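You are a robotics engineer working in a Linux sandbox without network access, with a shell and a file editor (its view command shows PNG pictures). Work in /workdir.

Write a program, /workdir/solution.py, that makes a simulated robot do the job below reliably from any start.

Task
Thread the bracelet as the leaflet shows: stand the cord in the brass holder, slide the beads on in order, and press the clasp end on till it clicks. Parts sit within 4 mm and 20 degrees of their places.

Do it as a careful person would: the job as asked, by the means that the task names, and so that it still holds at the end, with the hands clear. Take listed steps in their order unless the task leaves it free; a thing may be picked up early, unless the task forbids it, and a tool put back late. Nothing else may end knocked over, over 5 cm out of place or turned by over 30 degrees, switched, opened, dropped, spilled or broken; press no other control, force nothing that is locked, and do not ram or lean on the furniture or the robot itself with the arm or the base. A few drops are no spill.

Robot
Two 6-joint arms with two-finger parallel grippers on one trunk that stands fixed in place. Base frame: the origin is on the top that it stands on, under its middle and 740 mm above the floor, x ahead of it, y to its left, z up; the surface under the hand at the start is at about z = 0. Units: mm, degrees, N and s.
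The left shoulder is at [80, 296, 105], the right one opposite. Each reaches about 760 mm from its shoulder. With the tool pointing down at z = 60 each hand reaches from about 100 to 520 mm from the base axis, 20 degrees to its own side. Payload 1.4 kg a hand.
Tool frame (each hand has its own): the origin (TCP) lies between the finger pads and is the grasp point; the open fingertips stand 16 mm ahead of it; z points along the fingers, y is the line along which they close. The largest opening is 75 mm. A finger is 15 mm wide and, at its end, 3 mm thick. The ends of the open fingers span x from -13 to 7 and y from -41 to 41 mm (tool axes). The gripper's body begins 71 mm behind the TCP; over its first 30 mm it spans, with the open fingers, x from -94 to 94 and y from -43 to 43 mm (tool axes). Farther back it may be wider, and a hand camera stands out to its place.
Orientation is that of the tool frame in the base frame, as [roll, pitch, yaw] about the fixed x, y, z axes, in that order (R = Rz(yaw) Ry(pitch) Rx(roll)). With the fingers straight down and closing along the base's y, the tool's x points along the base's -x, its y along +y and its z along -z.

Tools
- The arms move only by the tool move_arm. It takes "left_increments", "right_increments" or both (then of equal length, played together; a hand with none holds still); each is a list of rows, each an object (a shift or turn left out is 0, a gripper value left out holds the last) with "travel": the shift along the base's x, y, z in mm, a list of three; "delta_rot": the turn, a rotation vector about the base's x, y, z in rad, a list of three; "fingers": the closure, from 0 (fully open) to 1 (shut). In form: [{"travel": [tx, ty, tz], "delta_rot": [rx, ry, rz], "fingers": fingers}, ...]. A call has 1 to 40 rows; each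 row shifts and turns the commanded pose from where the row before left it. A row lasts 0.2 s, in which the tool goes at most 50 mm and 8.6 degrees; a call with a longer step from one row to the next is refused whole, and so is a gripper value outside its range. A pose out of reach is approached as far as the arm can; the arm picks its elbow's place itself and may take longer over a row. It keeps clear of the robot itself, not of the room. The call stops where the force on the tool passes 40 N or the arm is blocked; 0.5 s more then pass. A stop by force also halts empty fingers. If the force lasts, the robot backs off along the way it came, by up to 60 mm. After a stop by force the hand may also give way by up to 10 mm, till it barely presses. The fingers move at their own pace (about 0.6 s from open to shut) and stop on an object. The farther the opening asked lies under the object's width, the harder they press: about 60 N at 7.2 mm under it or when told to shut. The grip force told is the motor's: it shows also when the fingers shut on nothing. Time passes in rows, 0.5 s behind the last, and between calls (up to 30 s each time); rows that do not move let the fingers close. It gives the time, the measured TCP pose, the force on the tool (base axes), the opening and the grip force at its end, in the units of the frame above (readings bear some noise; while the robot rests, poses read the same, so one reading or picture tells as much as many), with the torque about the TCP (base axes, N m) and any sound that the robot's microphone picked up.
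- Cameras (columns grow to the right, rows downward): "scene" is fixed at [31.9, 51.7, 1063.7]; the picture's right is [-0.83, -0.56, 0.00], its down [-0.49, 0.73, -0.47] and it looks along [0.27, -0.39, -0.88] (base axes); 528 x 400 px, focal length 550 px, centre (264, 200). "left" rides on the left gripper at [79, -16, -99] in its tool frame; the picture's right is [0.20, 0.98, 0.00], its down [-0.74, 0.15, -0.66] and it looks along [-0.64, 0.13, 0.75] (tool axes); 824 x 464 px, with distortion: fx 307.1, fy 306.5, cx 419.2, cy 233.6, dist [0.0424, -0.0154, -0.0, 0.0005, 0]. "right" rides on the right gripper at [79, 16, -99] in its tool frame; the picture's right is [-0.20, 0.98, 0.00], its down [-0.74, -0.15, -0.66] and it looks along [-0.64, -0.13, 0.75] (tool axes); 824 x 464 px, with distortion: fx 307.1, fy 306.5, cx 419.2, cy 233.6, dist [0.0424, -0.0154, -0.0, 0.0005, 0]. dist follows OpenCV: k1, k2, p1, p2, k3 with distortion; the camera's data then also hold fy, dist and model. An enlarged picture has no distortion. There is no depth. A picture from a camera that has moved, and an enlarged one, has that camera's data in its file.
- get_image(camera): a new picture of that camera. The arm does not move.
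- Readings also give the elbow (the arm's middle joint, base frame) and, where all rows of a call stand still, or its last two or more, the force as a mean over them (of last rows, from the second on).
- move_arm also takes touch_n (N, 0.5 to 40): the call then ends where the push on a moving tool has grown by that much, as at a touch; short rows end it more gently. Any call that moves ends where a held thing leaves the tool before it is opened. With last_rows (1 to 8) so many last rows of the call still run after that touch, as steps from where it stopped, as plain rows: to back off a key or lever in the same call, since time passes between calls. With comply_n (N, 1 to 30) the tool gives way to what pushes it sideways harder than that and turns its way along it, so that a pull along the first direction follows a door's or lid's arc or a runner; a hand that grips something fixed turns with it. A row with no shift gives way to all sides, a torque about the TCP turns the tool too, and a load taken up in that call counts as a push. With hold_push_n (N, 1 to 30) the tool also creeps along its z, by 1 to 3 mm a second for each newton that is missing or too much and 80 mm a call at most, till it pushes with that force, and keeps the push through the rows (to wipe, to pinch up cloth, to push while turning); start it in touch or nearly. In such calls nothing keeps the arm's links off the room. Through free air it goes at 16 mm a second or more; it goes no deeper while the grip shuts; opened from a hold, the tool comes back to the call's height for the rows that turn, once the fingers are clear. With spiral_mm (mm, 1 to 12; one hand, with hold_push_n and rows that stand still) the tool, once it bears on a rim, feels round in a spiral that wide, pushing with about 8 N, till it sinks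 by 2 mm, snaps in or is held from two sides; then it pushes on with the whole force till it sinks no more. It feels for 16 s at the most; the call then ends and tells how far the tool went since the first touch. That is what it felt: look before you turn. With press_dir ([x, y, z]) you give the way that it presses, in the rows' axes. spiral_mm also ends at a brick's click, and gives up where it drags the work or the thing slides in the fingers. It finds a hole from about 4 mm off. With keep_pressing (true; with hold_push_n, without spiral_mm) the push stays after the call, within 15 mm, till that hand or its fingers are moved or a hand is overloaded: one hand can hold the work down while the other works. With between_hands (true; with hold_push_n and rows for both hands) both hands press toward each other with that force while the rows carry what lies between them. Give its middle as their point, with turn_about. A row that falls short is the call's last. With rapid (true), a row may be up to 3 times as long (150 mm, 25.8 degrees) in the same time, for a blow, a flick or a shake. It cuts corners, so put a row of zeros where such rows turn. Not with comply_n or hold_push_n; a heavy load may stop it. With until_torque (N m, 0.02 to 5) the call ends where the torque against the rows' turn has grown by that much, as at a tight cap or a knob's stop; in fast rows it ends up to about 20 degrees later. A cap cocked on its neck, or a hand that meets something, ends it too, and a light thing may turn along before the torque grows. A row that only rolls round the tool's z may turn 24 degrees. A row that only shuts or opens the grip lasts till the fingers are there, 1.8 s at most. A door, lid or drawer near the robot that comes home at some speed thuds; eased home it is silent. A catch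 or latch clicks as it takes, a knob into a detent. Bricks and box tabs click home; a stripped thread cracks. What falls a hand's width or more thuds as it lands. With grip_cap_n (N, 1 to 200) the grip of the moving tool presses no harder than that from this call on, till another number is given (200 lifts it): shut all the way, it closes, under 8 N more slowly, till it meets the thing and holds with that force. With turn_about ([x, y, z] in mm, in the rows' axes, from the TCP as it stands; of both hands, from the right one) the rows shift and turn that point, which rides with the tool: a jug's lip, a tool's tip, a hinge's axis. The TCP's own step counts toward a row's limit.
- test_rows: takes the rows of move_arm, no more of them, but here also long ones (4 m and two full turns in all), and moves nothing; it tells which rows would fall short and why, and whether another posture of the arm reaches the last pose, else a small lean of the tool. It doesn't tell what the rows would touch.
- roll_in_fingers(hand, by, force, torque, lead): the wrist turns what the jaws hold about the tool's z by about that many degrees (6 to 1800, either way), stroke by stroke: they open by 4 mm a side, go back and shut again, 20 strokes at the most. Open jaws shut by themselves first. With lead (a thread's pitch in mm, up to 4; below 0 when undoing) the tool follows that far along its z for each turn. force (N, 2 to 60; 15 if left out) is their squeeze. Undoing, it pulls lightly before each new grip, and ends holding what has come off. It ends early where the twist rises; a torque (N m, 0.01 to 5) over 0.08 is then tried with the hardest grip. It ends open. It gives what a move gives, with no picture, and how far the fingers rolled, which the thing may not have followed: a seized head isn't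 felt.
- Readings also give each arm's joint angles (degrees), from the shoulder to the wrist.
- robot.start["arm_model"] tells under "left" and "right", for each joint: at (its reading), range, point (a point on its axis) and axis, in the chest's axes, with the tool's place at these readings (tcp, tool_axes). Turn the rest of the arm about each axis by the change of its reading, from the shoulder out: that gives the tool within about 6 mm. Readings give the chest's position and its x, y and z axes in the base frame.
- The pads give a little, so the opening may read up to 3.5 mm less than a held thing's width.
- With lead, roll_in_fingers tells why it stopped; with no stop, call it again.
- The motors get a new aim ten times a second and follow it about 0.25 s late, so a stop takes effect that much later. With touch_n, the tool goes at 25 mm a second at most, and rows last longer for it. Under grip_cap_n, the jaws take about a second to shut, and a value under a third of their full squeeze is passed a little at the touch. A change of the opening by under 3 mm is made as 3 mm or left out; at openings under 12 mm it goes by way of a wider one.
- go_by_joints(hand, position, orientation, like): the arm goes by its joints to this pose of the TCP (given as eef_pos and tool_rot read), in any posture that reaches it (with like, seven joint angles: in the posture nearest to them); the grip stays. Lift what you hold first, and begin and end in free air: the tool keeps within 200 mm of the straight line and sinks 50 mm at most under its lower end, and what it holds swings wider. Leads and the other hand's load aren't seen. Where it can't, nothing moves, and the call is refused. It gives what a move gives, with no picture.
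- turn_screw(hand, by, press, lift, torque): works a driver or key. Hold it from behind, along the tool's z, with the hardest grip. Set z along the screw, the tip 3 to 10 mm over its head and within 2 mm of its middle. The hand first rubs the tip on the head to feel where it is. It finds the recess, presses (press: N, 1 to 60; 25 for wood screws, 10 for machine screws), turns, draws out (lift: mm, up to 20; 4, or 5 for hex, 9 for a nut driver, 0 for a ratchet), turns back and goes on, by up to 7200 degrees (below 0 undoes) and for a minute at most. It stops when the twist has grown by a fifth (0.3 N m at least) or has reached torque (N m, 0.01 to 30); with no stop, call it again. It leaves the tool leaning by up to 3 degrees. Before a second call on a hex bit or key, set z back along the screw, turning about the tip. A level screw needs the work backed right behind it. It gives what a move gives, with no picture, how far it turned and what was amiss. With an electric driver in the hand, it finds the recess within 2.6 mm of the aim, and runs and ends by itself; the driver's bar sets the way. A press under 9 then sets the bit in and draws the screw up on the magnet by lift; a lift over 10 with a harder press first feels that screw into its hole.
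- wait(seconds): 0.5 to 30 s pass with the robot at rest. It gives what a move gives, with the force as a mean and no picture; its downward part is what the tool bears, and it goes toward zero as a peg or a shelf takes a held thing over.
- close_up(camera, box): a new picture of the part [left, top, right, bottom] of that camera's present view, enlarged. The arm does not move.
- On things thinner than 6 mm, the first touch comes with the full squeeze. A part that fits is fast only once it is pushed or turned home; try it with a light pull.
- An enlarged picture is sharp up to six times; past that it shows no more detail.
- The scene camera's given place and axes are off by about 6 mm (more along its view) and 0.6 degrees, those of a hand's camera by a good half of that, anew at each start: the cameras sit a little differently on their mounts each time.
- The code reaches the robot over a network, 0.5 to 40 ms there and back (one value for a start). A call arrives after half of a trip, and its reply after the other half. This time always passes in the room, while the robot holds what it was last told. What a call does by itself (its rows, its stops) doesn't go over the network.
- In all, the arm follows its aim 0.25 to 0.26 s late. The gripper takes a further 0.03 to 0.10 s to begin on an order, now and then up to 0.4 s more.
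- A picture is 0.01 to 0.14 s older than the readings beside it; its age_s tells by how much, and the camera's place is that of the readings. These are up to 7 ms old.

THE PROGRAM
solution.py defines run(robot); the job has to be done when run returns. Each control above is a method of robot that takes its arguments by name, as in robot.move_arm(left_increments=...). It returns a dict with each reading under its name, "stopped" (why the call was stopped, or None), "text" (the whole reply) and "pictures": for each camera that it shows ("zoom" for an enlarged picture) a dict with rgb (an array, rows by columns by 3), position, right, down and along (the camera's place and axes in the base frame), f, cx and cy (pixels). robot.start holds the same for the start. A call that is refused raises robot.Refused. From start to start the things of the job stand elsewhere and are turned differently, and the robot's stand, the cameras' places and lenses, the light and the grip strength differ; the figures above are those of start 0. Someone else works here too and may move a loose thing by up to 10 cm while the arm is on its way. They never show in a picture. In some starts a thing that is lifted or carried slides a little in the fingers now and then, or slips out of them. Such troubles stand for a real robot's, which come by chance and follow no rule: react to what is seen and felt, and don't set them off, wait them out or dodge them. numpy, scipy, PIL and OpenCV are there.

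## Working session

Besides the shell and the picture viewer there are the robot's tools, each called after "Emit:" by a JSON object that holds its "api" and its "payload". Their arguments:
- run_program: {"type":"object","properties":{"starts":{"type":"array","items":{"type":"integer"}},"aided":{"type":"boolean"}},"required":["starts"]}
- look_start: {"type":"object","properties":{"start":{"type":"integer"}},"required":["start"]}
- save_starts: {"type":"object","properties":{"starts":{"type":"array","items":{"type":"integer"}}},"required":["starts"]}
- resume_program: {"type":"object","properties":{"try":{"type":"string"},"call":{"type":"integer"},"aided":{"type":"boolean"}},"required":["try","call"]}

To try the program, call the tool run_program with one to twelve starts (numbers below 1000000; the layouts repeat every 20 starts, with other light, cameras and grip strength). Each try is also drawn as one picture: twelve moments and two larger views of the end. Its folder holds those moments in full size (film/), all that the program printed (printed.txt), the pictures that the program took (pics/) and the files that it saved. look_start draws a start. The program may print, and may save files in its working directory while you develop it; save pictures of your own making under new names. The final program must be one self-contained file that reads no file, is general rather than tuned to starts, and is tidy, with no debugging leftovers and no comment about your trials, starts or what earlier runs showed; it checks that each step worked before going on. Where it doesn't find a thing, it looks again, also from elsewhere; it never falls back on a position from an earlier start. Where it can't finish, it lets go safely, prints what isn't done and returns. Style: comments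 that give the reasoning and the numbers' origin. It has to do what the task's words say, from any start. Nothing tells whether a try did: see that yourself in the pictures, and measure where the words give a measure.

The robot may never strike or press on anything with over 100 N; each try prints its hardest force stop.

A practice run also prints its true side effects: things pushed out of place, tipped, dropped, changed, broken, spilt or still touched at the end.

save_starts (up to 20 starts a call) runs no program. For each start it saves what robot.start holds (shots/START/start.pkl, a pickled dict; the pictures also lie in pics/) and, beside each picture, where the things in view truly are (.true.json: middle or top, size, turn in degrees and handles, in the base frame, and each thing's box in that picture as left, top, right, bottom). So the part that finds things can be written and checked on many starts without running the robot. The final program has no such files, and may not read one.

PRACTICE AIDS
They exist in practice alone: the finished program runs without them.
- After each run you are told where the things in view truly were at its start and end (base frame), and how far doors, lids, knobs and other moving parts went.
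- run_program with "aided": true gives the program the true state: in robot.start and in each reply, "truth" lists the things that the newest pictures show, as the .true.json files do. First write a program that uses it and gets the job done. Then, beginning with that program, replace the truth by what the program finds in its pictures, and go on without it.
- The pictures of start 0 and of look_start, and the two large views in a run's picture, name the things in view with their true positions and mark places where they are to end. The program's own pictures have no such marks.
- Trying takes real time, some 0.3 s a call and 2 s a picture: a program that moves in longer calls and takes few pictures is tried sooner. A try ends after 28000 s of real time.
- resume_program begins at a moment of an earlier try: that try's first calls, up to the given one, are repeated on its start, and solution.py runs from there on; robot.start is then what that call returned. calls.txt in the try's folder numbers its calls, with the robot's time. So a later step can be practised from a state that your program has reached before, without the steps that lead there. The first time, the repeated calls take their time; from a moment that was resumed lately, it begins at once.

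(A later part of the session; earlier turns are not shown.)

Emit:
{"api": "run_program", "payload": {"starts": [85,92,100,101,103,104,105,106,107,108,109,112]}}

```text
start 85: the program ran to its end; ended at 821 s after 1003 calls; force stops 0; side effects: none; picture: runs/036_start85/film.png
truly, at the start (base frame, mm): silver ribbed spacer middle [270.0, -9.0, 9.0], turned -96.0 degrees; teal ceramic bead middle [218.0, -345.0, 11.0], turned -69.0 degrees; gold barrel bead middle [225.0, 2.0, 10.0], turned -125.0 degrees; red ceramic bead middle [257.0, -321.0, 11.0], turned -40.0 degrees; crystal barrel middle [203.0, -83.0, 14.0], turned -92.0 degrees; red ceramic bead middle [172.0, -270.0, 11.0], turned -61.0 degrees; gold barrel bead middle [248.0, -95.0, 10.0], turned -104.0 degrees; teal ceramic bead middle [234.0, -283.0, 11.0], turned -77.0 degrees; silver ribbed spacer middle [214.0, -40.0, 9.0], turned -88.0 degrees; brown bracelet cord middle [473.0, -137.0, 104.0], turned -107.0 degrees; silver clasp end middle [211.0, -246.0, 12.0], turned -58.0 degrees; oak spacer tube middle [425.0, 175.0, 60.0], turned -90.0 degrees; spring comb middle [367.0, 175.0, 60.0], turned -90.0 degrees; plain loom side middle [432.0, 380.0, 6.0], turned -90.0 degrees; bolted loom side middle [317.0, 380.0, 61.0], turned -90.0 degrees; warp roller middle [309.0, 175.0, 72.0], turned -90.0 degrees
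truly, at the end (base frame, mm): silver ribbed spacer middle [377.0, -201.0, 38.0], turned -88.0 degrees; teal ceramic bead middle [377.0, -201.0, 48.0], turned -71.0 degrees; gold barrel bead middle [377.0, -200.0, 117.0], turned 89.0 degrees; red ceramic bead middle [378.0, -200.0, 105.0], turned -84.0 degrees; crystal barrel middle [376.0, -200.0, 89.0], turned -85.0 degrees; red ceramic bead middle [377.0, -201.0, 72.0], turned -87.0 degrees; gold barrel bead middle [376.0, -200.0, 60.0], turned -90.0 degrees; teal ceramic bead middle [377.0, -199.0, 129.0], turned -88.0 degrees; silver ribbed spacer middle [378.0, -199.0, 140.0], turned -92.0 degrees; brown bracelet cord middle [377.0, -200.0, 112.0], turned -89.0 degrees; silver clasp end middle [377.0, -200.0, 207.0], turned -89.0 degrees; oak spacer tube middle [425.0, 175.0, 60.0], turned -90.0 degrees; spring comb middle [367.0, 175.0, 60.0], turned -90.0 degrees; plain loom side middle [432.0, 380.0, 6.0], turned -90.0 degrees; bolted loom side middle [317.0, 380.0, 61.0], turned -90.0 degrees; warp roller middle [309.0, 175.0, 72.0], turned -90.0 degrees
The bracelet is threaded and its clasp end has clicked.
calls 1003 pics 104 t 821 cpu 83 tries ++++++++++ []

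start 92: the program ran to its end; ended at 738 s after 681 calls; force stops 0; side effects: none; picture: runs/036_start92/film.png
truly, at the start (base frame, mm): silver ribbed spacer middle [229.0, 75.0, 9.0], turned -50.0 degrees; teal ceramic bead middle [251.0, -250.0, 11.0], turned -98.0 degrees; gold barrel bead middle [189.0, 51.0, 10.0], turned -79.0 degrees; red ceramic bead middle [297.0, -248.0, 11.0], turned -69.0 degrees; crystal barrel middle [235.0, -24.0, 14.0], turned -46.0 degrees; red ceramic bead middle [246.0, -163.0, 11.0], turned -90.0 degrees; gold barrel bead middle [274.0, -1.0, 10.0], turned -58.0 degrees; teal ceramic bead middle [294.0, -204.0, 11.0], turned -106.0 degrees; silver ribbed spacer middle [212.0, 13.0, 9.0], turned -42.0 degrees; brown bracelet cord middle [388.0, 75.0, 104.0], turned -90.0 degrees; silver clasp end middle [292.0, -160.0, 12.0], turned -87.0 degrees; oak spacer tube middle [425.0, 275.0, 60.0], turned -90.0 degrees; spring comb middle [367.0, 275.0, 60.0], turned -90.0 degrees; warp roller middle [309.0, 275.0, 72.0], turned -90.0 degrees; oak parts rack middle [367.0, 275.0, 18.0], turned -90.0 degrees; red roller knob middle [367.0, 202.0, 10.0], turned -90.0 degrees
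truly, at the end (base frame, mm): silver ribbed spacer middle [377.0, -100.0, 38.0], turned -99.0 degrees; teal ceramic bead middle [377.0, -100.0, 48.0], turned -89.0 degrees; gold barrel bead middle [377.0, -100.0, 60.0], turned -89.0 degrees; red ceramic bead middle [377.0, -101.0, 72.0], turned -88.0 degrees; crystal barrel middle [376.0, -101.0, 89.0], turned -87.0 degrees; red ceramic bead middle [377.0, -100.0, 105.0], turned -89.0 degrees; gold barrel bead middle [377.0, -100.0, 117.0], turned -92.0 degrees; teal ceramic bead middle [378.0, -100.0, 129.0], turned -92.0 degrees; silver ribbed spacer middle [377.0, -99.0, 140.0], turned -93.0 degrees; brown bracelet cord middle [377.0, -100.0, 112.0], turned -90.0 degrees; silver clasp end middle [377.0, -100.0, 207.0], turned -91.0 degrees; oak spacer tube middle [425.0, 275.0, 60.0], turned -90.0 degrees; spring comb middle [367.0, 275.0, 60.0], turned -90.0 degrees; warp roller middle [309.0, 275.0, 72.0], turned -90.0 degrees; oak parts rack middle [367.0, 275.0, 18.0], turned -90.0 degrees; red roller knob middle [367.0, 202.0, 10.0], turned -90.0 degrees
The bracelet is threaded and its clasp end has clicked.
calls 681 pics 95 t 738 cpu 93 tries ++++++++-++ []

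start 100: the program ran to its end; ended at 681 s after 712 calls; force stops 0; side effects: none; picture: runs/036_start100/film.png
truly, at the start (base frame, mm): silver ribbed spacer middle [305.0, -212.0, 9.0], turned -95.0 degrees; teal ceramic bead middle [164.0, -486.0, 11.0], turned -133.0 degrees; red ceramic bead middle [203.0, -510.0, 11.0], turned -104.0 degrees; crystal barrel middle [239.0, -285.0, 14.0], turned -91.0 degrees; red ceramic bead middle [211.0, -411.0, 11.0], turned -125.0 degrees; gold barrel bead middle [283.0, -297.0, 10.0], turned -103.0 degrees; teal ceramic bead middle [226.0, -473.0, 11.0], turned -141.0 degrees; silver ribbed spacer middle [249.0, -243.0, 9.0], turned -87.0 degrees; brown bracelet cord middle [440.0, -250.0, 104.0], turned -92.0 degrees; silver clasp end middle [250.0, -435.0, 12.0], turned -122.0 degrees; plain loom side middle [432.0, 180.0, 6.0], turned -90.0 degrees; bolted loom side middle [317.0, 180.0, 61.0], turned -90.0 degrees; blue ceramic bead middle [187.0, -448.0, 11.0], turned -129.0 degrees; ceramic bead tray middle [207.0, -460.0, 7.0], turned -122.0 degrees; spring comb middle [367.0, 385.0, 60.0], turned -90.0 degrees; oak spacer tube middle [425.0, 385.0, 60.0], turned -90.0 degrees
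truly, at the end (base frame, mm): silver ribbed spacer middle [377.0, -400.0, 38.0], turned -83.0 degrees; teal ceramic bead middle [378.0, -399.0, 129.0], turned -108.0 degrees; gold barrel bead middle [376.0, -400.0, 60.0], turned -83.0 degrees; red ceramic bead middle [377.0, -401.0, 105.0], turned -109.0 degrees; crystal barrel middle [376.0, -400.0, 89.0], turned -75.0 degrees; red ceramic bead middle [378.0, -399.0, 72.0], turned -90.0 degrees; gold barrel bead middle [378.0, -400.0, 117.0], turned -85.0 degrees; teal ceramic bead middle [377.0, -399.0, 48.0], turned -78.0 degrees; silver ribbed spacer middle [376.0, -400.0, 140.0], turned -90.0 degrees; brown bracelet cord middle [377.0, -400.0, 112.0], turned -89.0 degrees; silver clasp end middle [377.0, -400.0, 207.0], turned -89.0 degrees; plain loom side middle [432.0, 180.0, 6.0], turned -90.0 degrees; bolted loom side middle [317.0, 180.0, 61.0], turned -90.0 degrees; blue ceramic bead middle [187.0, -449.0, 11.0], turned -129.0 degrees; spring comb middle [367.0, 385.0, 60.0], turned -90.0 degrees; ceramic bead tray middle [206.0, -461.0, 7.0], turned -122.0 degrees
The bracelet is threaded and its clasp end has clicked.
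calls 712 pics 91 t 681 cpu 76 tries ++++++++++ []

start 101: the program ran to its end; ended at 955 s after 1174 calls; force stops 0; side effects: none; picture: runs/036_start101/film.png
truly, at the start (base frame, mm): crystal barrel middle [197.0, -69.0, 14.0], turned -91.0 degrees; red ceramic bead middle [168.0, -251.0, 11.0], turned -58.0 degrees; teal ceramic bead middle [231.0, -261.0, 11.0], turned -74.0 degrees; brown bracelet cord middle [453.0, -25.0, 104.0], turned -99.0 degrees; silver clasp end middle [206.0, -225.0, 12.0], turned -55.0 degrees; oak spacer tube middle [425.0, 175.0, 60.0], turned -90.0 degrees; spring comb middle [367.0, 175.0, 60.0], turned -90.0 degrees; plain loom side middle [432.0, 380.0, 6.0], turned -90.0 degrees; bolted loom side middle [317.0, 380.0, 61.0], turned -90.0 degrees; warp roller middle [309.0, 175.0, 72.0], turned -90.0 degrees; oak parts rack middle [367.0, 175.0, 18.0], turned -90.0 degrees; ceramic bead tray middle [212.0, -274.0, 7.0], turned -55.0 degrees; red roller knob middle [367.0, 102.0, 10.0], turned -90.0 degrees; black ratchet disc middle [432.0, 102.0, 5.0], turned -90.0 degrees; blue ceramic bead middle [193.0, -287.0, 11.0], turned -62.0 degrees; bracelet leaflet middle [625.0, -230.0, 133.0], turned -90.0 degrees
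truly, at the end (base frame, mm): silver ribbed spacer middle [377.0, -201.0, 140.0], turned -91.0 degrees; teal ceramic bead middle [378.0, -200.0, 48.0], turned -98.0 degrees; gold barrel bead middle [378.0, -200.0, 117.0], turned 89.0 degrees; red ceramic bead middle [378.0, -200.0, 72.0], turned -96.0 degrees; crystal barrel middle [377.0, -201.0, 89.0], turned -94.0 degrees; red ceramic bead middle [377.0, -200.0, 105.0], turned 79.0 degrees; gold barrel bead middle [378.0, -199.0, 60.0], turned -103.0 degrees; teal ceramic bead middle [376.0, -200.0, 129.0], turned 87.0 degrees; silver ribbed spacer middle [377.0, -200.0, 38.0], turned -75.0 degrees; brown bracelet cord middle [377.0, -200.0, 112.0], turned -90.0 degrees; silver clasp end middle [377.0, -200.0, 207.0], turned -91.0 degrees; oak spacer tube middle [425.0, 175.0, 60.0], turned -90.0 degrees; spring comb middle [367.0, 175.0, 60.0], turned -90.0 degrees; plain loom side middle [432.0, 380.0, 6.0], turned -90.0 degrees; bolted loom side middle [317.0, 380.0, 61.0], turned -90.0 degrees; warp roller middle [309.0, 175.0, 72.0], turned -90.0 degrees
The bracelet is threaded and its clasp end has clicked.
calls 1174 pics 118 t 955 cpu 92 tries -+---+++++++---++ []

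start 103: the program ran to its end; ended at 683 s after 645 calls; force stops 0; side effects: none; picture: runs/036_start103/film.png
truly, at the start (base frame, mm): silver ribbed spacer middle [271.0, -5.0, 9.0], turned -90.0 degrees; teal ceramic bead middle [266.0, -435.0, 11.0], turned -120.0 degrees; gold barrel bead middle [226.0, 2.0, 10.0], turned -119.0 degrees; red ceramic bead middle [310.0, -450.0, 11.0], turned -91.0 degrees; crystal barrel middle [212.0, -85.0, 14.0], turned -86.0 degrees; red ceramic bead middle [295.0, -352.0, 11.0], turned -112.0 degrees; gold barrel bead middle [257.0, -92.0, 10.0], turned -98.0 degrees; teal ceramic bead middle [324.0, -408.0, 11.0], turned -128.0 degrees; silver ribbed spacer middle [219.0, -41.0, 9.0], turned -82.0 degrees; brown bracelet cord middle [378.0, -75.0, 104.0], turned -85.0 degrees; silver clasp end middle [338.0, -367.0, 12.0], turned -109.0 degrees; oak spacer tube middle [425.0, 175.0, 60.0], turned -90.0 degrees; spring comb middle [367.0, 175.0, 60.0], turned -90.0 degrees; plain loom side middle [432.0, 380.0, 6.0], turned -90.0 degrees; bolted loom side middle [317.0, 380.0, 61.0], turned -90.0 degrees; warp roller middle [309.0, 175.0, 72.0], turned -90.0 degrees
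truly, at the end (base frame, mm): silver ribbed spacer middle [377.0, -200.0, 38.0], turned -91.0 degrees; teal ceramic bead middle [377.0, -199.0, 48.0], turned -88.0 degrees; gold barrel bead middle [377.0, -201.0, 117.0], turned -89.0 degrees; red ceramic bead middle [376.0, -200.0, 105.0], turned -84.0 degrees; crystal barrel middle [377.0, -200.0, 89.0], turned -89.0 degrees; red ceramic bead middle [377.0, -199.0, 72.0], turned -87.0 degrees; gold barrel bead middle [378.0, -200.0, 60.0], turned -93.0 degrees; teal ceramic bead middle [377.0, -200.0, 129.0], turned -88.0 degrees; silver ribbed spacer middle [378.0, -200.0, 140.0], turned -89.0 degrees; brown bracelet cord middle [377.0, -200.0, 112.0], turned -90.0 degrees; silver clasp end middle [377.0, -200.0, 207.0], turned -90.0 degrees; oak spacer tube middle [425.0, 175.0, 60.0], turned -90.0 degrees; spring comb middle [367.0, 175.0, 60.0], turned -90.0 degrees; plain loom side middle [432.0, 380.0, 6.0], turned -90.0 degrees; bolted loom side middle [317.0, 380.0, 61.0], turned -90.0 degrees; warp roller middle [309.0, 175.0, 72.0], turned -90.0 degrees
The bracelet is threaded and its clasp end has clicked.
calls 645 pics 91 t 683 cpu 71 tries ++++++++-++ []

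start 104: the program ran to its end; ended at 677 s after 637 calls; force stops 0; side effects: none; picture: runs/036_start104/film.png
truly, at the start (base frame, mm): teal ceramic bead middle [196.0, -262.0, 11.0], turned -132.0 degrees; gold barrel bead middle [295.0, 111.0, 10.0], turned -118.0 degrees; red ceramic bead middle [235.0, -285.0, 11.0], turned -103.0 degrees; crystal barrel middle [282.0, 24.0, 14.0], turned -85.0 degrees; red ceramic bead middle [241.0, -186.0, 11.0], turned -124.0 degrees; gold barrel bead middle [328.0, 17.0, 10.0], turned -97.0 degrees; teal ceramic bead middle [258.0, -247.0, 11.0], turned -140.0 degrees; brown bracelet cord middle [462.0, 2.0, 104.0], turned -100.0 degrees; silver clasp end middle [281.0, -210.0, 12.0], turned -121.0 degrees; oak spacer tube middle [425.0, 275.0, 60.0], turned -90.0 degrees; spring comb middle [367.0, 275.0, 60.0], turned -90.0 degrees; warp roller middle [309.0, 275.0, 72.0], turned -90.0 degrees; oak parts rack middle [367.0, 275.0, 18.0], turned -90.0 degrees; red roller knob middle [367.0, 202.0, 10.0], turned -90.0 degrees; black ratchet disc middle [432.0, 202.0, 5.0], turned -90.0 degrees; brass thumb nut middle [305.0, 202.0, 6.0], turned -90.0 degrees
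truly, at the end (base frame, mm): silver ribbed spacer middle [377.0, -100.0, 38.0], turned -91.0 degrees; teal ceramic bead middle [376.0, -100.0, 129.0], turned -93.0 degrees; gold barrel bead middle [376.0, -100.0, 117.0], turned -100.0 degrees; red ceramic bead middle [378.0, -99.0, 72.0], turned -97.0 degrees; crystal barrel middle [377.0, -99.0, 89.0], turned -88.0 degrees; red ceramic bead middle [377.0, -101.0, 105.0], turned -85.0 degrees; gold barrel bead middle [377.0, -100.0, 60.0], turned -90.0 degrees; teal ceramic bead middle [377.0, -100.0, 48.0], turned -112.0 degrees; silver ribbed spacer middle [377.0, -101.0, 140.0], turned -88.0 degrees; brown bracelet cord middle [377.0, -100.0, 112.0], turned -93.0 degrees; silver clasp end middle [377.0, -100.0, 207.0], turned -91.0 degrees; oak spacer tube middle [425.0, 275.0, 60.0], turned -90.0 degrees; spring comb middle [367.0, 275.0, 60.0], turned -90.0 degrees; warp roller middle [309.0, 275.0, 72.0], turned -90.0 degrees; oak parts rack middle [367.0, 275.0, 18.0], turned -90.0 degrees; red roller knob middle [367.0, 202.0, 10.0], turned -90.0 degrees
The bracelet is threaded and its clasp end has clicked.
calls 637 pics 90 t 678 cpu 85 tries ++++++++++ []

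start 105: the program ran to its end; ended at 803 s after 1100 calls; force stops 0; side effects: none; picture: runs/036_start105/film.png
truly, at the start (base frame, mm): silver ribbed spacer middle [270.0, -9.0, 9.0], turned -96.0 degrees; teal ceramic bead middle [218.0, -345.0, 11.0], turned -69.0 degrees; gold barrel bead middle [225.0, 2.0, 10.0], turned -125.0 degrees; red ceramic bead middle [257.0, -321.0, 11.0], turned -40.0 degrees; crystal barrel middle [203.0, -83.0, 14.0], turned -92.0 degrees; red ceramic bead middle [172.0, -270.0, 11.0], turned -61.0 degrees; gold barrel bead middle [248.0, -95.0, 10.0], turned -104.0 degrees; teal ceramic bead middle [234.0, -283.0, 11.0], turned -77.0 degrees; silver ribbed spacer middle [214.0, -40.0, 9.0], turned -88.0 degrees; brown bracelet cord middle [473.0, -137.0, 104.0], turned -107.0 degrees; silver clasp end middle [211.0, -246.0, 12.0], turned -58.0 degrees; oak spacer tube middle [425.0, 175.0, 60.0], turned -90.0 degrees; spring comb middle [367.0, 175.0, 60.0], turned -90.0 degrees; plain loom side middle [432.0, 380.0, 6.0], turned -90.0 degrees; bolted loom side middle [317.0, 380.0, 61.0], turned -90.0 degrees; oak parts rack middle [367.0, 175.0, 18.0], turned -90.0 degrees
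truly, at the end (base frame, mm): silver ribbed spacer middle [377.0, -200.0, 38.0], turned -92.0 degrees; teal ceramic bead middle [377.0, -200.0, 48.0], turned -106.0 degrees; gold barrel bead middle [377.0, -200.0, 117.0], turned 91.0 degrees; red ceramic bead middle [378.0, -201.0, 72.0], turned -81.0 degrees; crystal barrel middle [377.0, -201.0, 89.0], turned -89.0 degrees; red ceramic bead middle [377.0, -200.0, 105.0], turned -93.0 degrees; gold barrel bead middle [377.0, -200.0, 60.0], turned -84.0 degrees; teal ceramic bead middle [378.0, -200.0, 129.0], turned -87.0 degrees; silver ribbed spacer middle [376.0, -199.0, 140.0], turned -86.0 degrees; brown bracelet cord middle [377.0, -200.0, 112.0], turned -90.0 degrees; silver clasp end middle [377.0, -200.0, 207.0], turned -90.0 degrees; oak spacer tube middle [425.0, 175.0, 60.0], turned -90.0 degrees; spring comb middle [367.0, 175.0, 60.0], turned -90.0 degrees; plain loom side middle [432.0, 380.0, 6.0], turned -90.0 degrees; bolted loom side middle [317.0, 380.0, 61.0], turned -90.0 degrees; warp roller middle [309.0, 175.0, 72.0], turned -90.0 degrees
The bracelet is threaded and its clasp end has clicked.
calls 1100 pics 110 t 802 cpu 102 tries ++++++++++ []

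start 106: the program ran to its end; ended at 947 s after 890 calls; force stops 0; side effects: none; picture: runs/036_start106/film.png
truly, at the start (base frame, mm): silver ribbed spacer middle [157.0, 38.0, 9.0], turned -68.0 degrees; teal ceramic bead middle [260.0, -295.0, 11.0], turned -107.0 degrees; gold barrel bead middle [112.0, 28.0, 10.0], turned -97.0 degrees; red ceramic bead middle [306.0, -299.0, 11.0], turned -78.0 degrees; crystal barrel middle [132.0, -58.0, 14.0], turned -64.0 degrees; red ceramic bead middle [269.0, -207.0, 11.0], turned -99.0 degrees; gold barrel bead middle [176.0, -48.0, 10.0], turned -76.0 degrees; teal ceramic bead middle [310.0, -256.0, 11.0], turned -115.0 degrees; silver ribbed spacer middle [122.0, -15.0, 9.0], turned -60.0 degrees; brown bracelet cord middle [301.0, 87.0, 104.0], turned -80.0 degrees; silver clasp end middle [315.0, -212.0, 12.0], turned -96.0 degrees; oak spacer tube middle [325.0, 275.0, 60.0], turned -90.0 degrees; spring comb middle [267.0, 275.0, 60.0], turned -90.0 degrees; black ratchet disc middle [332.0, 202.0, 5.0], turned -90.0 degrees; ceramic bead tray middle [288.0, -253.0, 7.0], turned -96.0 degrees; oak parts rack middle [267.0, 275.0, 18.0], turned -90.0 degrees
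truly, at the end (base frame, mm): silver ribbed spacer middle [276.0, -100.0, 38.0], turned 86.0 degrees; teal ceramic bead middle [277.0, -100.0, 48.0], turned -103.0 degrees; gold barrel bead middle [278.0, -101.0, 60.0], turned -86.0 degrees; red ceramic bead middle [277.0, -101.0, 72.0], turned -112.0 degrees; crystal barrel middle [276.0, -101.0, 89.0], turned -104.0 degrees; red ceramic bead middle [277.0, -100.0, 105.0], turned -86.0 degrees; gold barrel bead middle [277.0, -100.0, 117.0], turned -81.0 degrees; teal ceramic bead middle [276.0, -100.0, 129.0], turned -84.0 degrees; silver ribbed spacer middle [276.0, -100.0, 140.0], turned -89.0 degrees; brown bracelet cord middle [277.0, -100.0, 112.0], turned -89.0 degrees; silver clasp end middle [277.0, -100.0, 207.0], turned -92.0 degrees; oak spacer tube middle [325.0, 275.0, 60.0], turned -90.0 degrees; spring comb middle [267.0, 275.0, 60.0], turned -90.0 degrees; black ratchet disc middle [332.0, 202.0, 5.0], turned -90.0 degrees; oak parts rack middle [267.0, 275.0, 18.0], turned -90.0 degrees; red roller knob middle [267.0, 202.0, 10.0], turned -90.0 degrees
The bracelet is threaded and its clasp end has clicked.
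calls 890 pics 119 t 947 cpu 95 tries -+++++++--+---++ []

start 107: the program ran to its end; ended at 688 s after 658 calls; force stops 0; side effects: none; picture: runs/036_start107/film.png
truly, at the start (base frame, mm): silver ribbed spacer middle [289.0, -12.0, 9.0], turned -71.0 degrees; teal ceramic bead middle [236.0, -360.0, 11.0], turned -136.0 degrees; gold barrel bead middle [244.0, -21.0, 10.0], turned -100.0 degrees; red ceramic bead middle [274.0, -387.0, 11.0], turned -107.0 degrees; crystal barrel middle [260.0, -107.0, 14.0], turned -67.0 degrees; red ceramic bead middle [287.0, -288.0, 11.0], turned -128.0 degrees; gold barrel bead middle [305.0, -99.0, 10.0], turned -79.0 degrees; teal ceramic bead middle [299.0, -351.0, 11.0], turned -144.0 degrees; silver ribbed spacer middle [252.0, -64.0, 9.0], turned -63.0 degrees; brown bracelet cord middle [406.0, -61.0, 104.0], turned -91.0 degrees; silver clasp end middle [325.0, -315.0, 12.0], turned -125.0 degrees; oak spacer tube middle [425.0, 175.0, 60.0], turned -90.0 degrees; spring comb middle [367.0, 175.0, 60.0], turned -90.0 degrees; plain loom side middle [432.0, 380.0, 6.0], turned -90.0 degrees; bolted loom side middle [317.0, 380.0, 61.0], turned -90.0 degrees; warp roller middle [309.0, 175.0, 72.0], turned -90.0 degrees
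truly, at the end (base frame, mm): silver ribbed spacer middle [376.0, -200.0, 140.0], turned -89.0 degrees; teal ceramic bead middle [378.0, -201.0, 48.0], turned -86.0 degrees; gold barrel bead middle [377.0, -200.0, 60.0], turned -112.0 degrees; red ceramic bead middle [377.0, -201.0, 105.0], turned -90.0 degrees; crystal barrel middle [377.0, -200.0, 89.0], turned -89.0 degrees; red ceramic bead middle [377.0, -200.0, 72.0], turned -77.0 degrees; gold barrel bead middle [376.0, -201.0, 117.0], turned -90.0 degrees; teal ceramic bead middle [378.0, -200.0, 129.0], turned -91.0 degrees; silver ribbed spacer middle [376.0, -200.0, 38.0], turned -87.0 degrees; brown bracelet cord middle [377.0, -200.0, 112.0], turned -90.0 degrees; silver clasp end middle [377.0, -200.0, 207.0], turned -90.0 degrees; oak spacer tube middle [425.0, 175.0, 60.0], turned -90.0 degrees; spring comb middle [367.0, 175.0, 60.0], turned -90.0 degrees; plain loom side middle [432.0, 380.0, 6.0], turned -90.0 degrees; bolted loom side middle [317.0, 380.0, 61.0], turned -90.0 degrees; warp roller middle [309.0, 175.0, 72.0], turned -90.0 degrees
The bracelet is threaded and its clasp end has clicked.
calls 658 pics 89 t 688 cpu 72 tries ++++++++++ []

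start 108: the program ran to its end; ended at 711 s after 663 calls; force stops 0; side effects: none; picture: runs/036_start108/film.png
truly, at the start (base frame, mm): silver ribbed spacer middle [319.0, 25.0, 9.0], turned -83.0 degrees; teal ceramic bead middle [237.0, -391.0, 11.0], turned -123.0 degrees; gold barrel bead middle [273.0, 27.0, 10.0], turned -112.0 degrees; red ceramic bead middle [280.0, -408.0, 11.0], turned -94.0 degrees; crystal barrel middle [269.0, -61.0, 14.0], turned -79.0 degrees; red ceramic bead middle [270.0, -310.0, 11.0], turned -115.0 degrees; gold barrel bead middle [315.0, -63.0, 10.0], turned -91.0 degrees; teal ceramic bead middle [297.0, -368.0, 11.0], turned -131.0 degrees; silver ribbed spacer middle [271.0, -17.0, 9.0], turned -75.0 degrees; brown bracelet cord middle [472.0, -121.0, 104.0], turned -76.0 degrees; silver clasp end middle [313.0, -327.0, 12.0], turned -112.0 degrees; plain loom side middle [432.0, 380.0, 6.0], turned -90.0 degrees; oak spacer tube middle [425.0, 175.0, 60.0], turned -90.0 degrees; spring comb middle [367.0, 175.0, 60.0], turned -90.0 degrees; bolted loom side middle [317.0, 380.0, 61.0], turned -90.0 degrees; oak parts rack middle [367.0, 175.0, 18.0], turned -90.0 degrees
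truly, at the end (base frame, mm): silver ribbed spacer middle [378.0, -199.0, 38.0], turned -91.0 degrees; teal ceramic bead middle [377.0, -200.0, 48.0], turned -61.0 degrees; gold barrel bead middle [377.0, -200.0, 117.0], turned 91.0 degrees; red ceramic bead middle [378.0, -200.0, 105.0], turned -89.0 degrees; crystal barrel middle [376.0, -200.0, 89.0], turned -98.0 degrees; red ceramic bead middle [376.0, -200.0, 72.0], turned -89.0 degrees; gold barrel bead middle [376.0, -200.0, 60.0], turned -85.0 degrees; teal ceramic bead middle [376.0, -201.0, 129.0], turned -93.0 degrees; silver ribbed spacer middle [376.0, -200.0, 140.0], turned -89.0 degrees; brown bracelet cord middle [377.0, -200.0, 112.0], turned -90.0 degrees; silver clasp end middle [377.0, -200.0, 207.0], turned -90.0 degrees; plain loom side middle [432.0, 380.0, 6.0], turned -90.0 degrees; oak spacer tube middle [425.0, 175.0, 60.0], turned -90.0 degrees; spring comb middle [367.0, 175.0, 60.0], turned -90.0 degrees; bolted loom side middle [317.0, 380.0, 61.0], turned -90.0 degrees; warp roller middle [309.0, 175.0, 72.0], turned -90.0 degrees
The bracelet is threaded and its clasp end has clicked.
calls 663 pics 93 t 711 cpu 73 tries -++-++++++++ []

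start 109: the program ran to its end; ended at 840 s after 818 calls; force stops 0; side effects: none; picture: runs/036_start109/film.png
truly, at the start (base frame, mm): silver ribbed spacer middle [217.0, 91.0, 9.0], turned -74.0 degrees; teal ceramic bead middle [192.0, -325.0, 11.0], turned -128.0 degrees; gold barrel bead middle [172.0, 85.0, 10.0], turned -103.0 degrees; red ceramic bead middle [233.0, -346.0, 11.0], turned -99.0 degrees; crystal barrel middle [183.0, -2.0, 14.0], turned -70.0 degrees; red ceramic bead middle [233.0, -247.0, 11.0], turned -120.0 degrees; gold barrel bead middle [228.0, 4.0, 10.0], turned -82.0 degrees; teal ceramic bead middle [253.0, -307.0, 11.0], turned -136.0 degrees; silver ribbed spacer middle [177.0, 42.0, 9.0], turned -66.0 degrees; brown bracelet cord middle [375.0, -128.0, 104.0], turned -66.0 degrees; silver clasp end middle [274.0, -268.0, 12.0], turned -117.0 degrees; oak spacer tube middle [325.0, 275.0, 60.0], turned -90.0 degrees; spring comb middle [267.0, 275.0, 60.0], turned -90.0 degrees; black ratchet disc middle [332.0, 202.0, 5.0], turned -90.0 degrees; oak parts rack middle [267.0, 275.0, 18.0], turned -90.0 degrees; red roller knob middle [267.0, 202.0, 10.0], turned -90.0 degrees
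truly, at the end (base frame, mm): silver ribbed spacer middle [277.0, -100.0, 140.0], turned -89.0 degrees; teal ceramic bead middle [277.0, -100.0, 48.0], turned -87.0 degrees; gold barrel bead middle [277.0, -100.0, 60.0], turned -87.0 degrees; red ceramic bead middle [277.0, -100.0, 72.0], turned -108.0 degrees; crystal barrel middle [277.0, -100.0, 89.0], turned -86.0 degrees; red ceramic bead middle [278.0, -100.0, 105.0], turned -87.0 degrees; gold barrel bead middle [276.0, -101.0, 117.0], turned -96.0 degrees; teal ceramic bead middle [278.0, -100.0, 129.0], turned -91.0 degrees; silver ribbed spacer middle [278.0, -100.0, 38.0], turned -90.0 degrees; brown bracelet cord middle [277.0, -100.0, 112.0], turned -91.0 degrees; silver clasp end middle [277.0, -100.0, 207.0], turned -90.0 degrees; oak spacer tube middle [325.0, 275.0, 60.0], turned -90.0 degrees; spring comb middle [267.0, 275.0, 60.0], turned -90.0 degrees; black ratchet disc middle [332.0, 202.0, 5.0], turned -90.0 degrees; oak parts rack middle [267.0, 275.0, 18.0], turned -90.0 degrees; red roller knob middle [267.0, 202.0, 10.0], turned -90.0 degrees
The bracelet is threaded and its clasp end has clicked.
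calls 818 pics 107 t 840 cpu 88 tries ---+-+-++++++++ []

start 112: the program ran to its end; ended at 671 s after 638 calls; force stops 0; side effects: none; picture: runs/036_start112/film.png
truly, at the start (base frame, mm): silver ribbed spacer middle [229.0, 75.0, 9.0], turned -50.0 degrees; teal ceramic bead middle [251.0, -250.0, 11.0], turned -98.0 degrees; gold barrel bead middle [189.0, 51.0, 10.0], turned -79.0 degrees; red ceramic bead middle [297.0, -248.0, 11.0], turned -69.0 degrees; crystal barrel middle [235.0, -24.0, 14.0], turned -46.0 degrees; red ceramic bead middle [246.0, -163.0, 11.0], turned -90.0 degrees; gold barrel bead middle [274.0, -1.0, 10.0], turned -58.0 degrees; teal ceramic bead middle [294.0, -204.0, 11.0], turned -106.0 degrees; silver ribbed spacer middle [212.0, 13.0, 9.0], turned -42.0 degrees; brown bracelet cord middle [388.0, 75.0, 104.0], turned -90.0 degrees; silver clasp end middle [292.0, -160.0, 12.0], turned -87.0 degrees; oak spacer tube middle [425.0, 275.0, 60.0], turned -90.0 degrees; spring comb middle [367.0, 275.0, 60.0], turned -90.0 degrees; oak parts rack middle [367.0, 275.0, 18.0], turned -90.0 degrees; red roller knob middle [367.0, 202.0, 10.0], turned -90.0 degrees; black ratchet disc middle [432.0, 202.0, 5.0], turned -90.0 degrees
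truly, at the end (base frame, mm): silver ribbed spacer middle [378.0, -100.0, 140.0], turned -88.0 degrees; teal ceramic bead middle [377.0, -101.0, 129.0], turned -91.0 degrees; gold barrel bead middle [377.0, -100.0, 60.0], turned -104.0 degrees; red ceramic bead middle [377.0, -99.0, 72.0], turned -82.0 degrees; crystal barrel middle [376.0, -100.0, 89.0], turned -93.0 degrees; red ceramic bead middle [376.0, -100.0, 105.0], turned -93.0 degrees; gold barrel bead middle [377.0, -101.0, 117.0], turned -90.0 degrees; teal ceramic bead middle [378.0, -100.0, 48.0], turned -94.0 degrees; silver ribbed spacer middle [377.0, -100.0, 38.0], turned -88.0 degrees; brown bracelet cord middle [377.0, -100.0, 112.0], turned -90.0 degrees; silver clasp end middle [377.0, -100.0, 207.0], turned -90.0 degrees; oak spacer tube middle [425.0, 275.0, 60.0], turned -90.0 degrees; spring comb middle [367.0, 275.0, 60.0], turned -90.0 degrees; warp roller middle [309.0, 275.0, 72.0], turned -90.0 degrees; oak parts rack middle [367.0, 275.0, 18.0], turned -90.0 degrees; red roller knob middle [367.0, 202.0, 10.0], turned -90.0 degrees
The bracelet is threaded and its clasp end has clicked.
calls 638 pics 90 t 671 cpu 84 tries ++++++++++ []
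```

```bash
cd /workdir && ls && cat mk.sh && ls runs | tail -15 && for d in runs/036*; do echo $d $(grep -c BLOCKED $d/trace.txt) $(grep -o 'lag [0-9.]*' $d/trace.txt | awk '{print $2}' | sort -n | tail -3 | tr '\n' ' '); done
```

```text
__pycache__
crops.py
dev.py
ed.py
ev.sh
exp.py
fallen.py
kin.py
kin0.py
lay.py
ld.py
lib0.py
lib1.py
mk.sh
mkx.sh
mont.py
moved.py
multi.py
my
off.py
p1.py
p1b.py
p1c.py
p2.py
p3.py
pa1.py
pa2.py
pa3.py
pics
press.py
raw.py
runs
scan.py
scans.py
sec.sh
shots
show.py
shp.py
slides.py
socket.sh
solution.py
start0
t1.py
t10.py
t11.py
t12.py
t13.py
t14.py
t15.py
t16.py
t17.py
t2.py
t20.py
t21.py
t22.py
t23.py
t24.py
t25.py
t26.py
t27.py
t28.py
t29.py
t3.py
t30.py
t31.py
t32.py
t33.py
t34.py
t35.py
t36.py
t37.py
t38.py
t39.py
t4.py
t40.py
t41.py
t42.py
t43.py
t44.py
t45.py
t46.py
t5.py
t50.py
t51.py
t52.py
t53.py
t54.py
t55.py
t56.py
t57.py
t58.py
t59.py
t6.py
t7.py
t8.py
t9.py
tr.sh
trays.py
vis0.py
#!/bin/sh
cd /workdir
if [ "$1" = final ]; then cat p1.py p1b.py p1c.py p2.py p3.py > solution.py; else cat p1.py p1b.py p1c.py p2.py p3.py dev.py > solution.py; fi
python -m py_compile solution.py && python -m pyflakes solution.py 2>/dev/null | grep -v "imported but"
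true
035_start97
035_start98
035_start99
036_start100
036_start101
036_start103
036_start104
036_start105
036_start106
036_start107
036_start108
036_start109
036_start112
036_start85
036_start92
runs/036_start100 0 2.6 2.6 2.8
runs/036_start101 0 3.7 3.7 9.4
runs/036_start103 0 2.8 3.3 4.5
runs/036_start104 0 2.8 3.0 3.0
runs/036_start105 0 2.4 2.5 2.9
runs/036_start106 0 3.3 4.3 4.8
runs/036_start107 0 2.8 3.0 3.0
runs/036_start108 0 2.7 2.8 2.9
runs/036_start109 0 3.2 9.1 9.2
runs/036_start112 0 3.8 3.8 3.9
runs/036_start85 0 4.3 4.3 5.5
runs/036_start92 0 3.1 3.3 3.9
```

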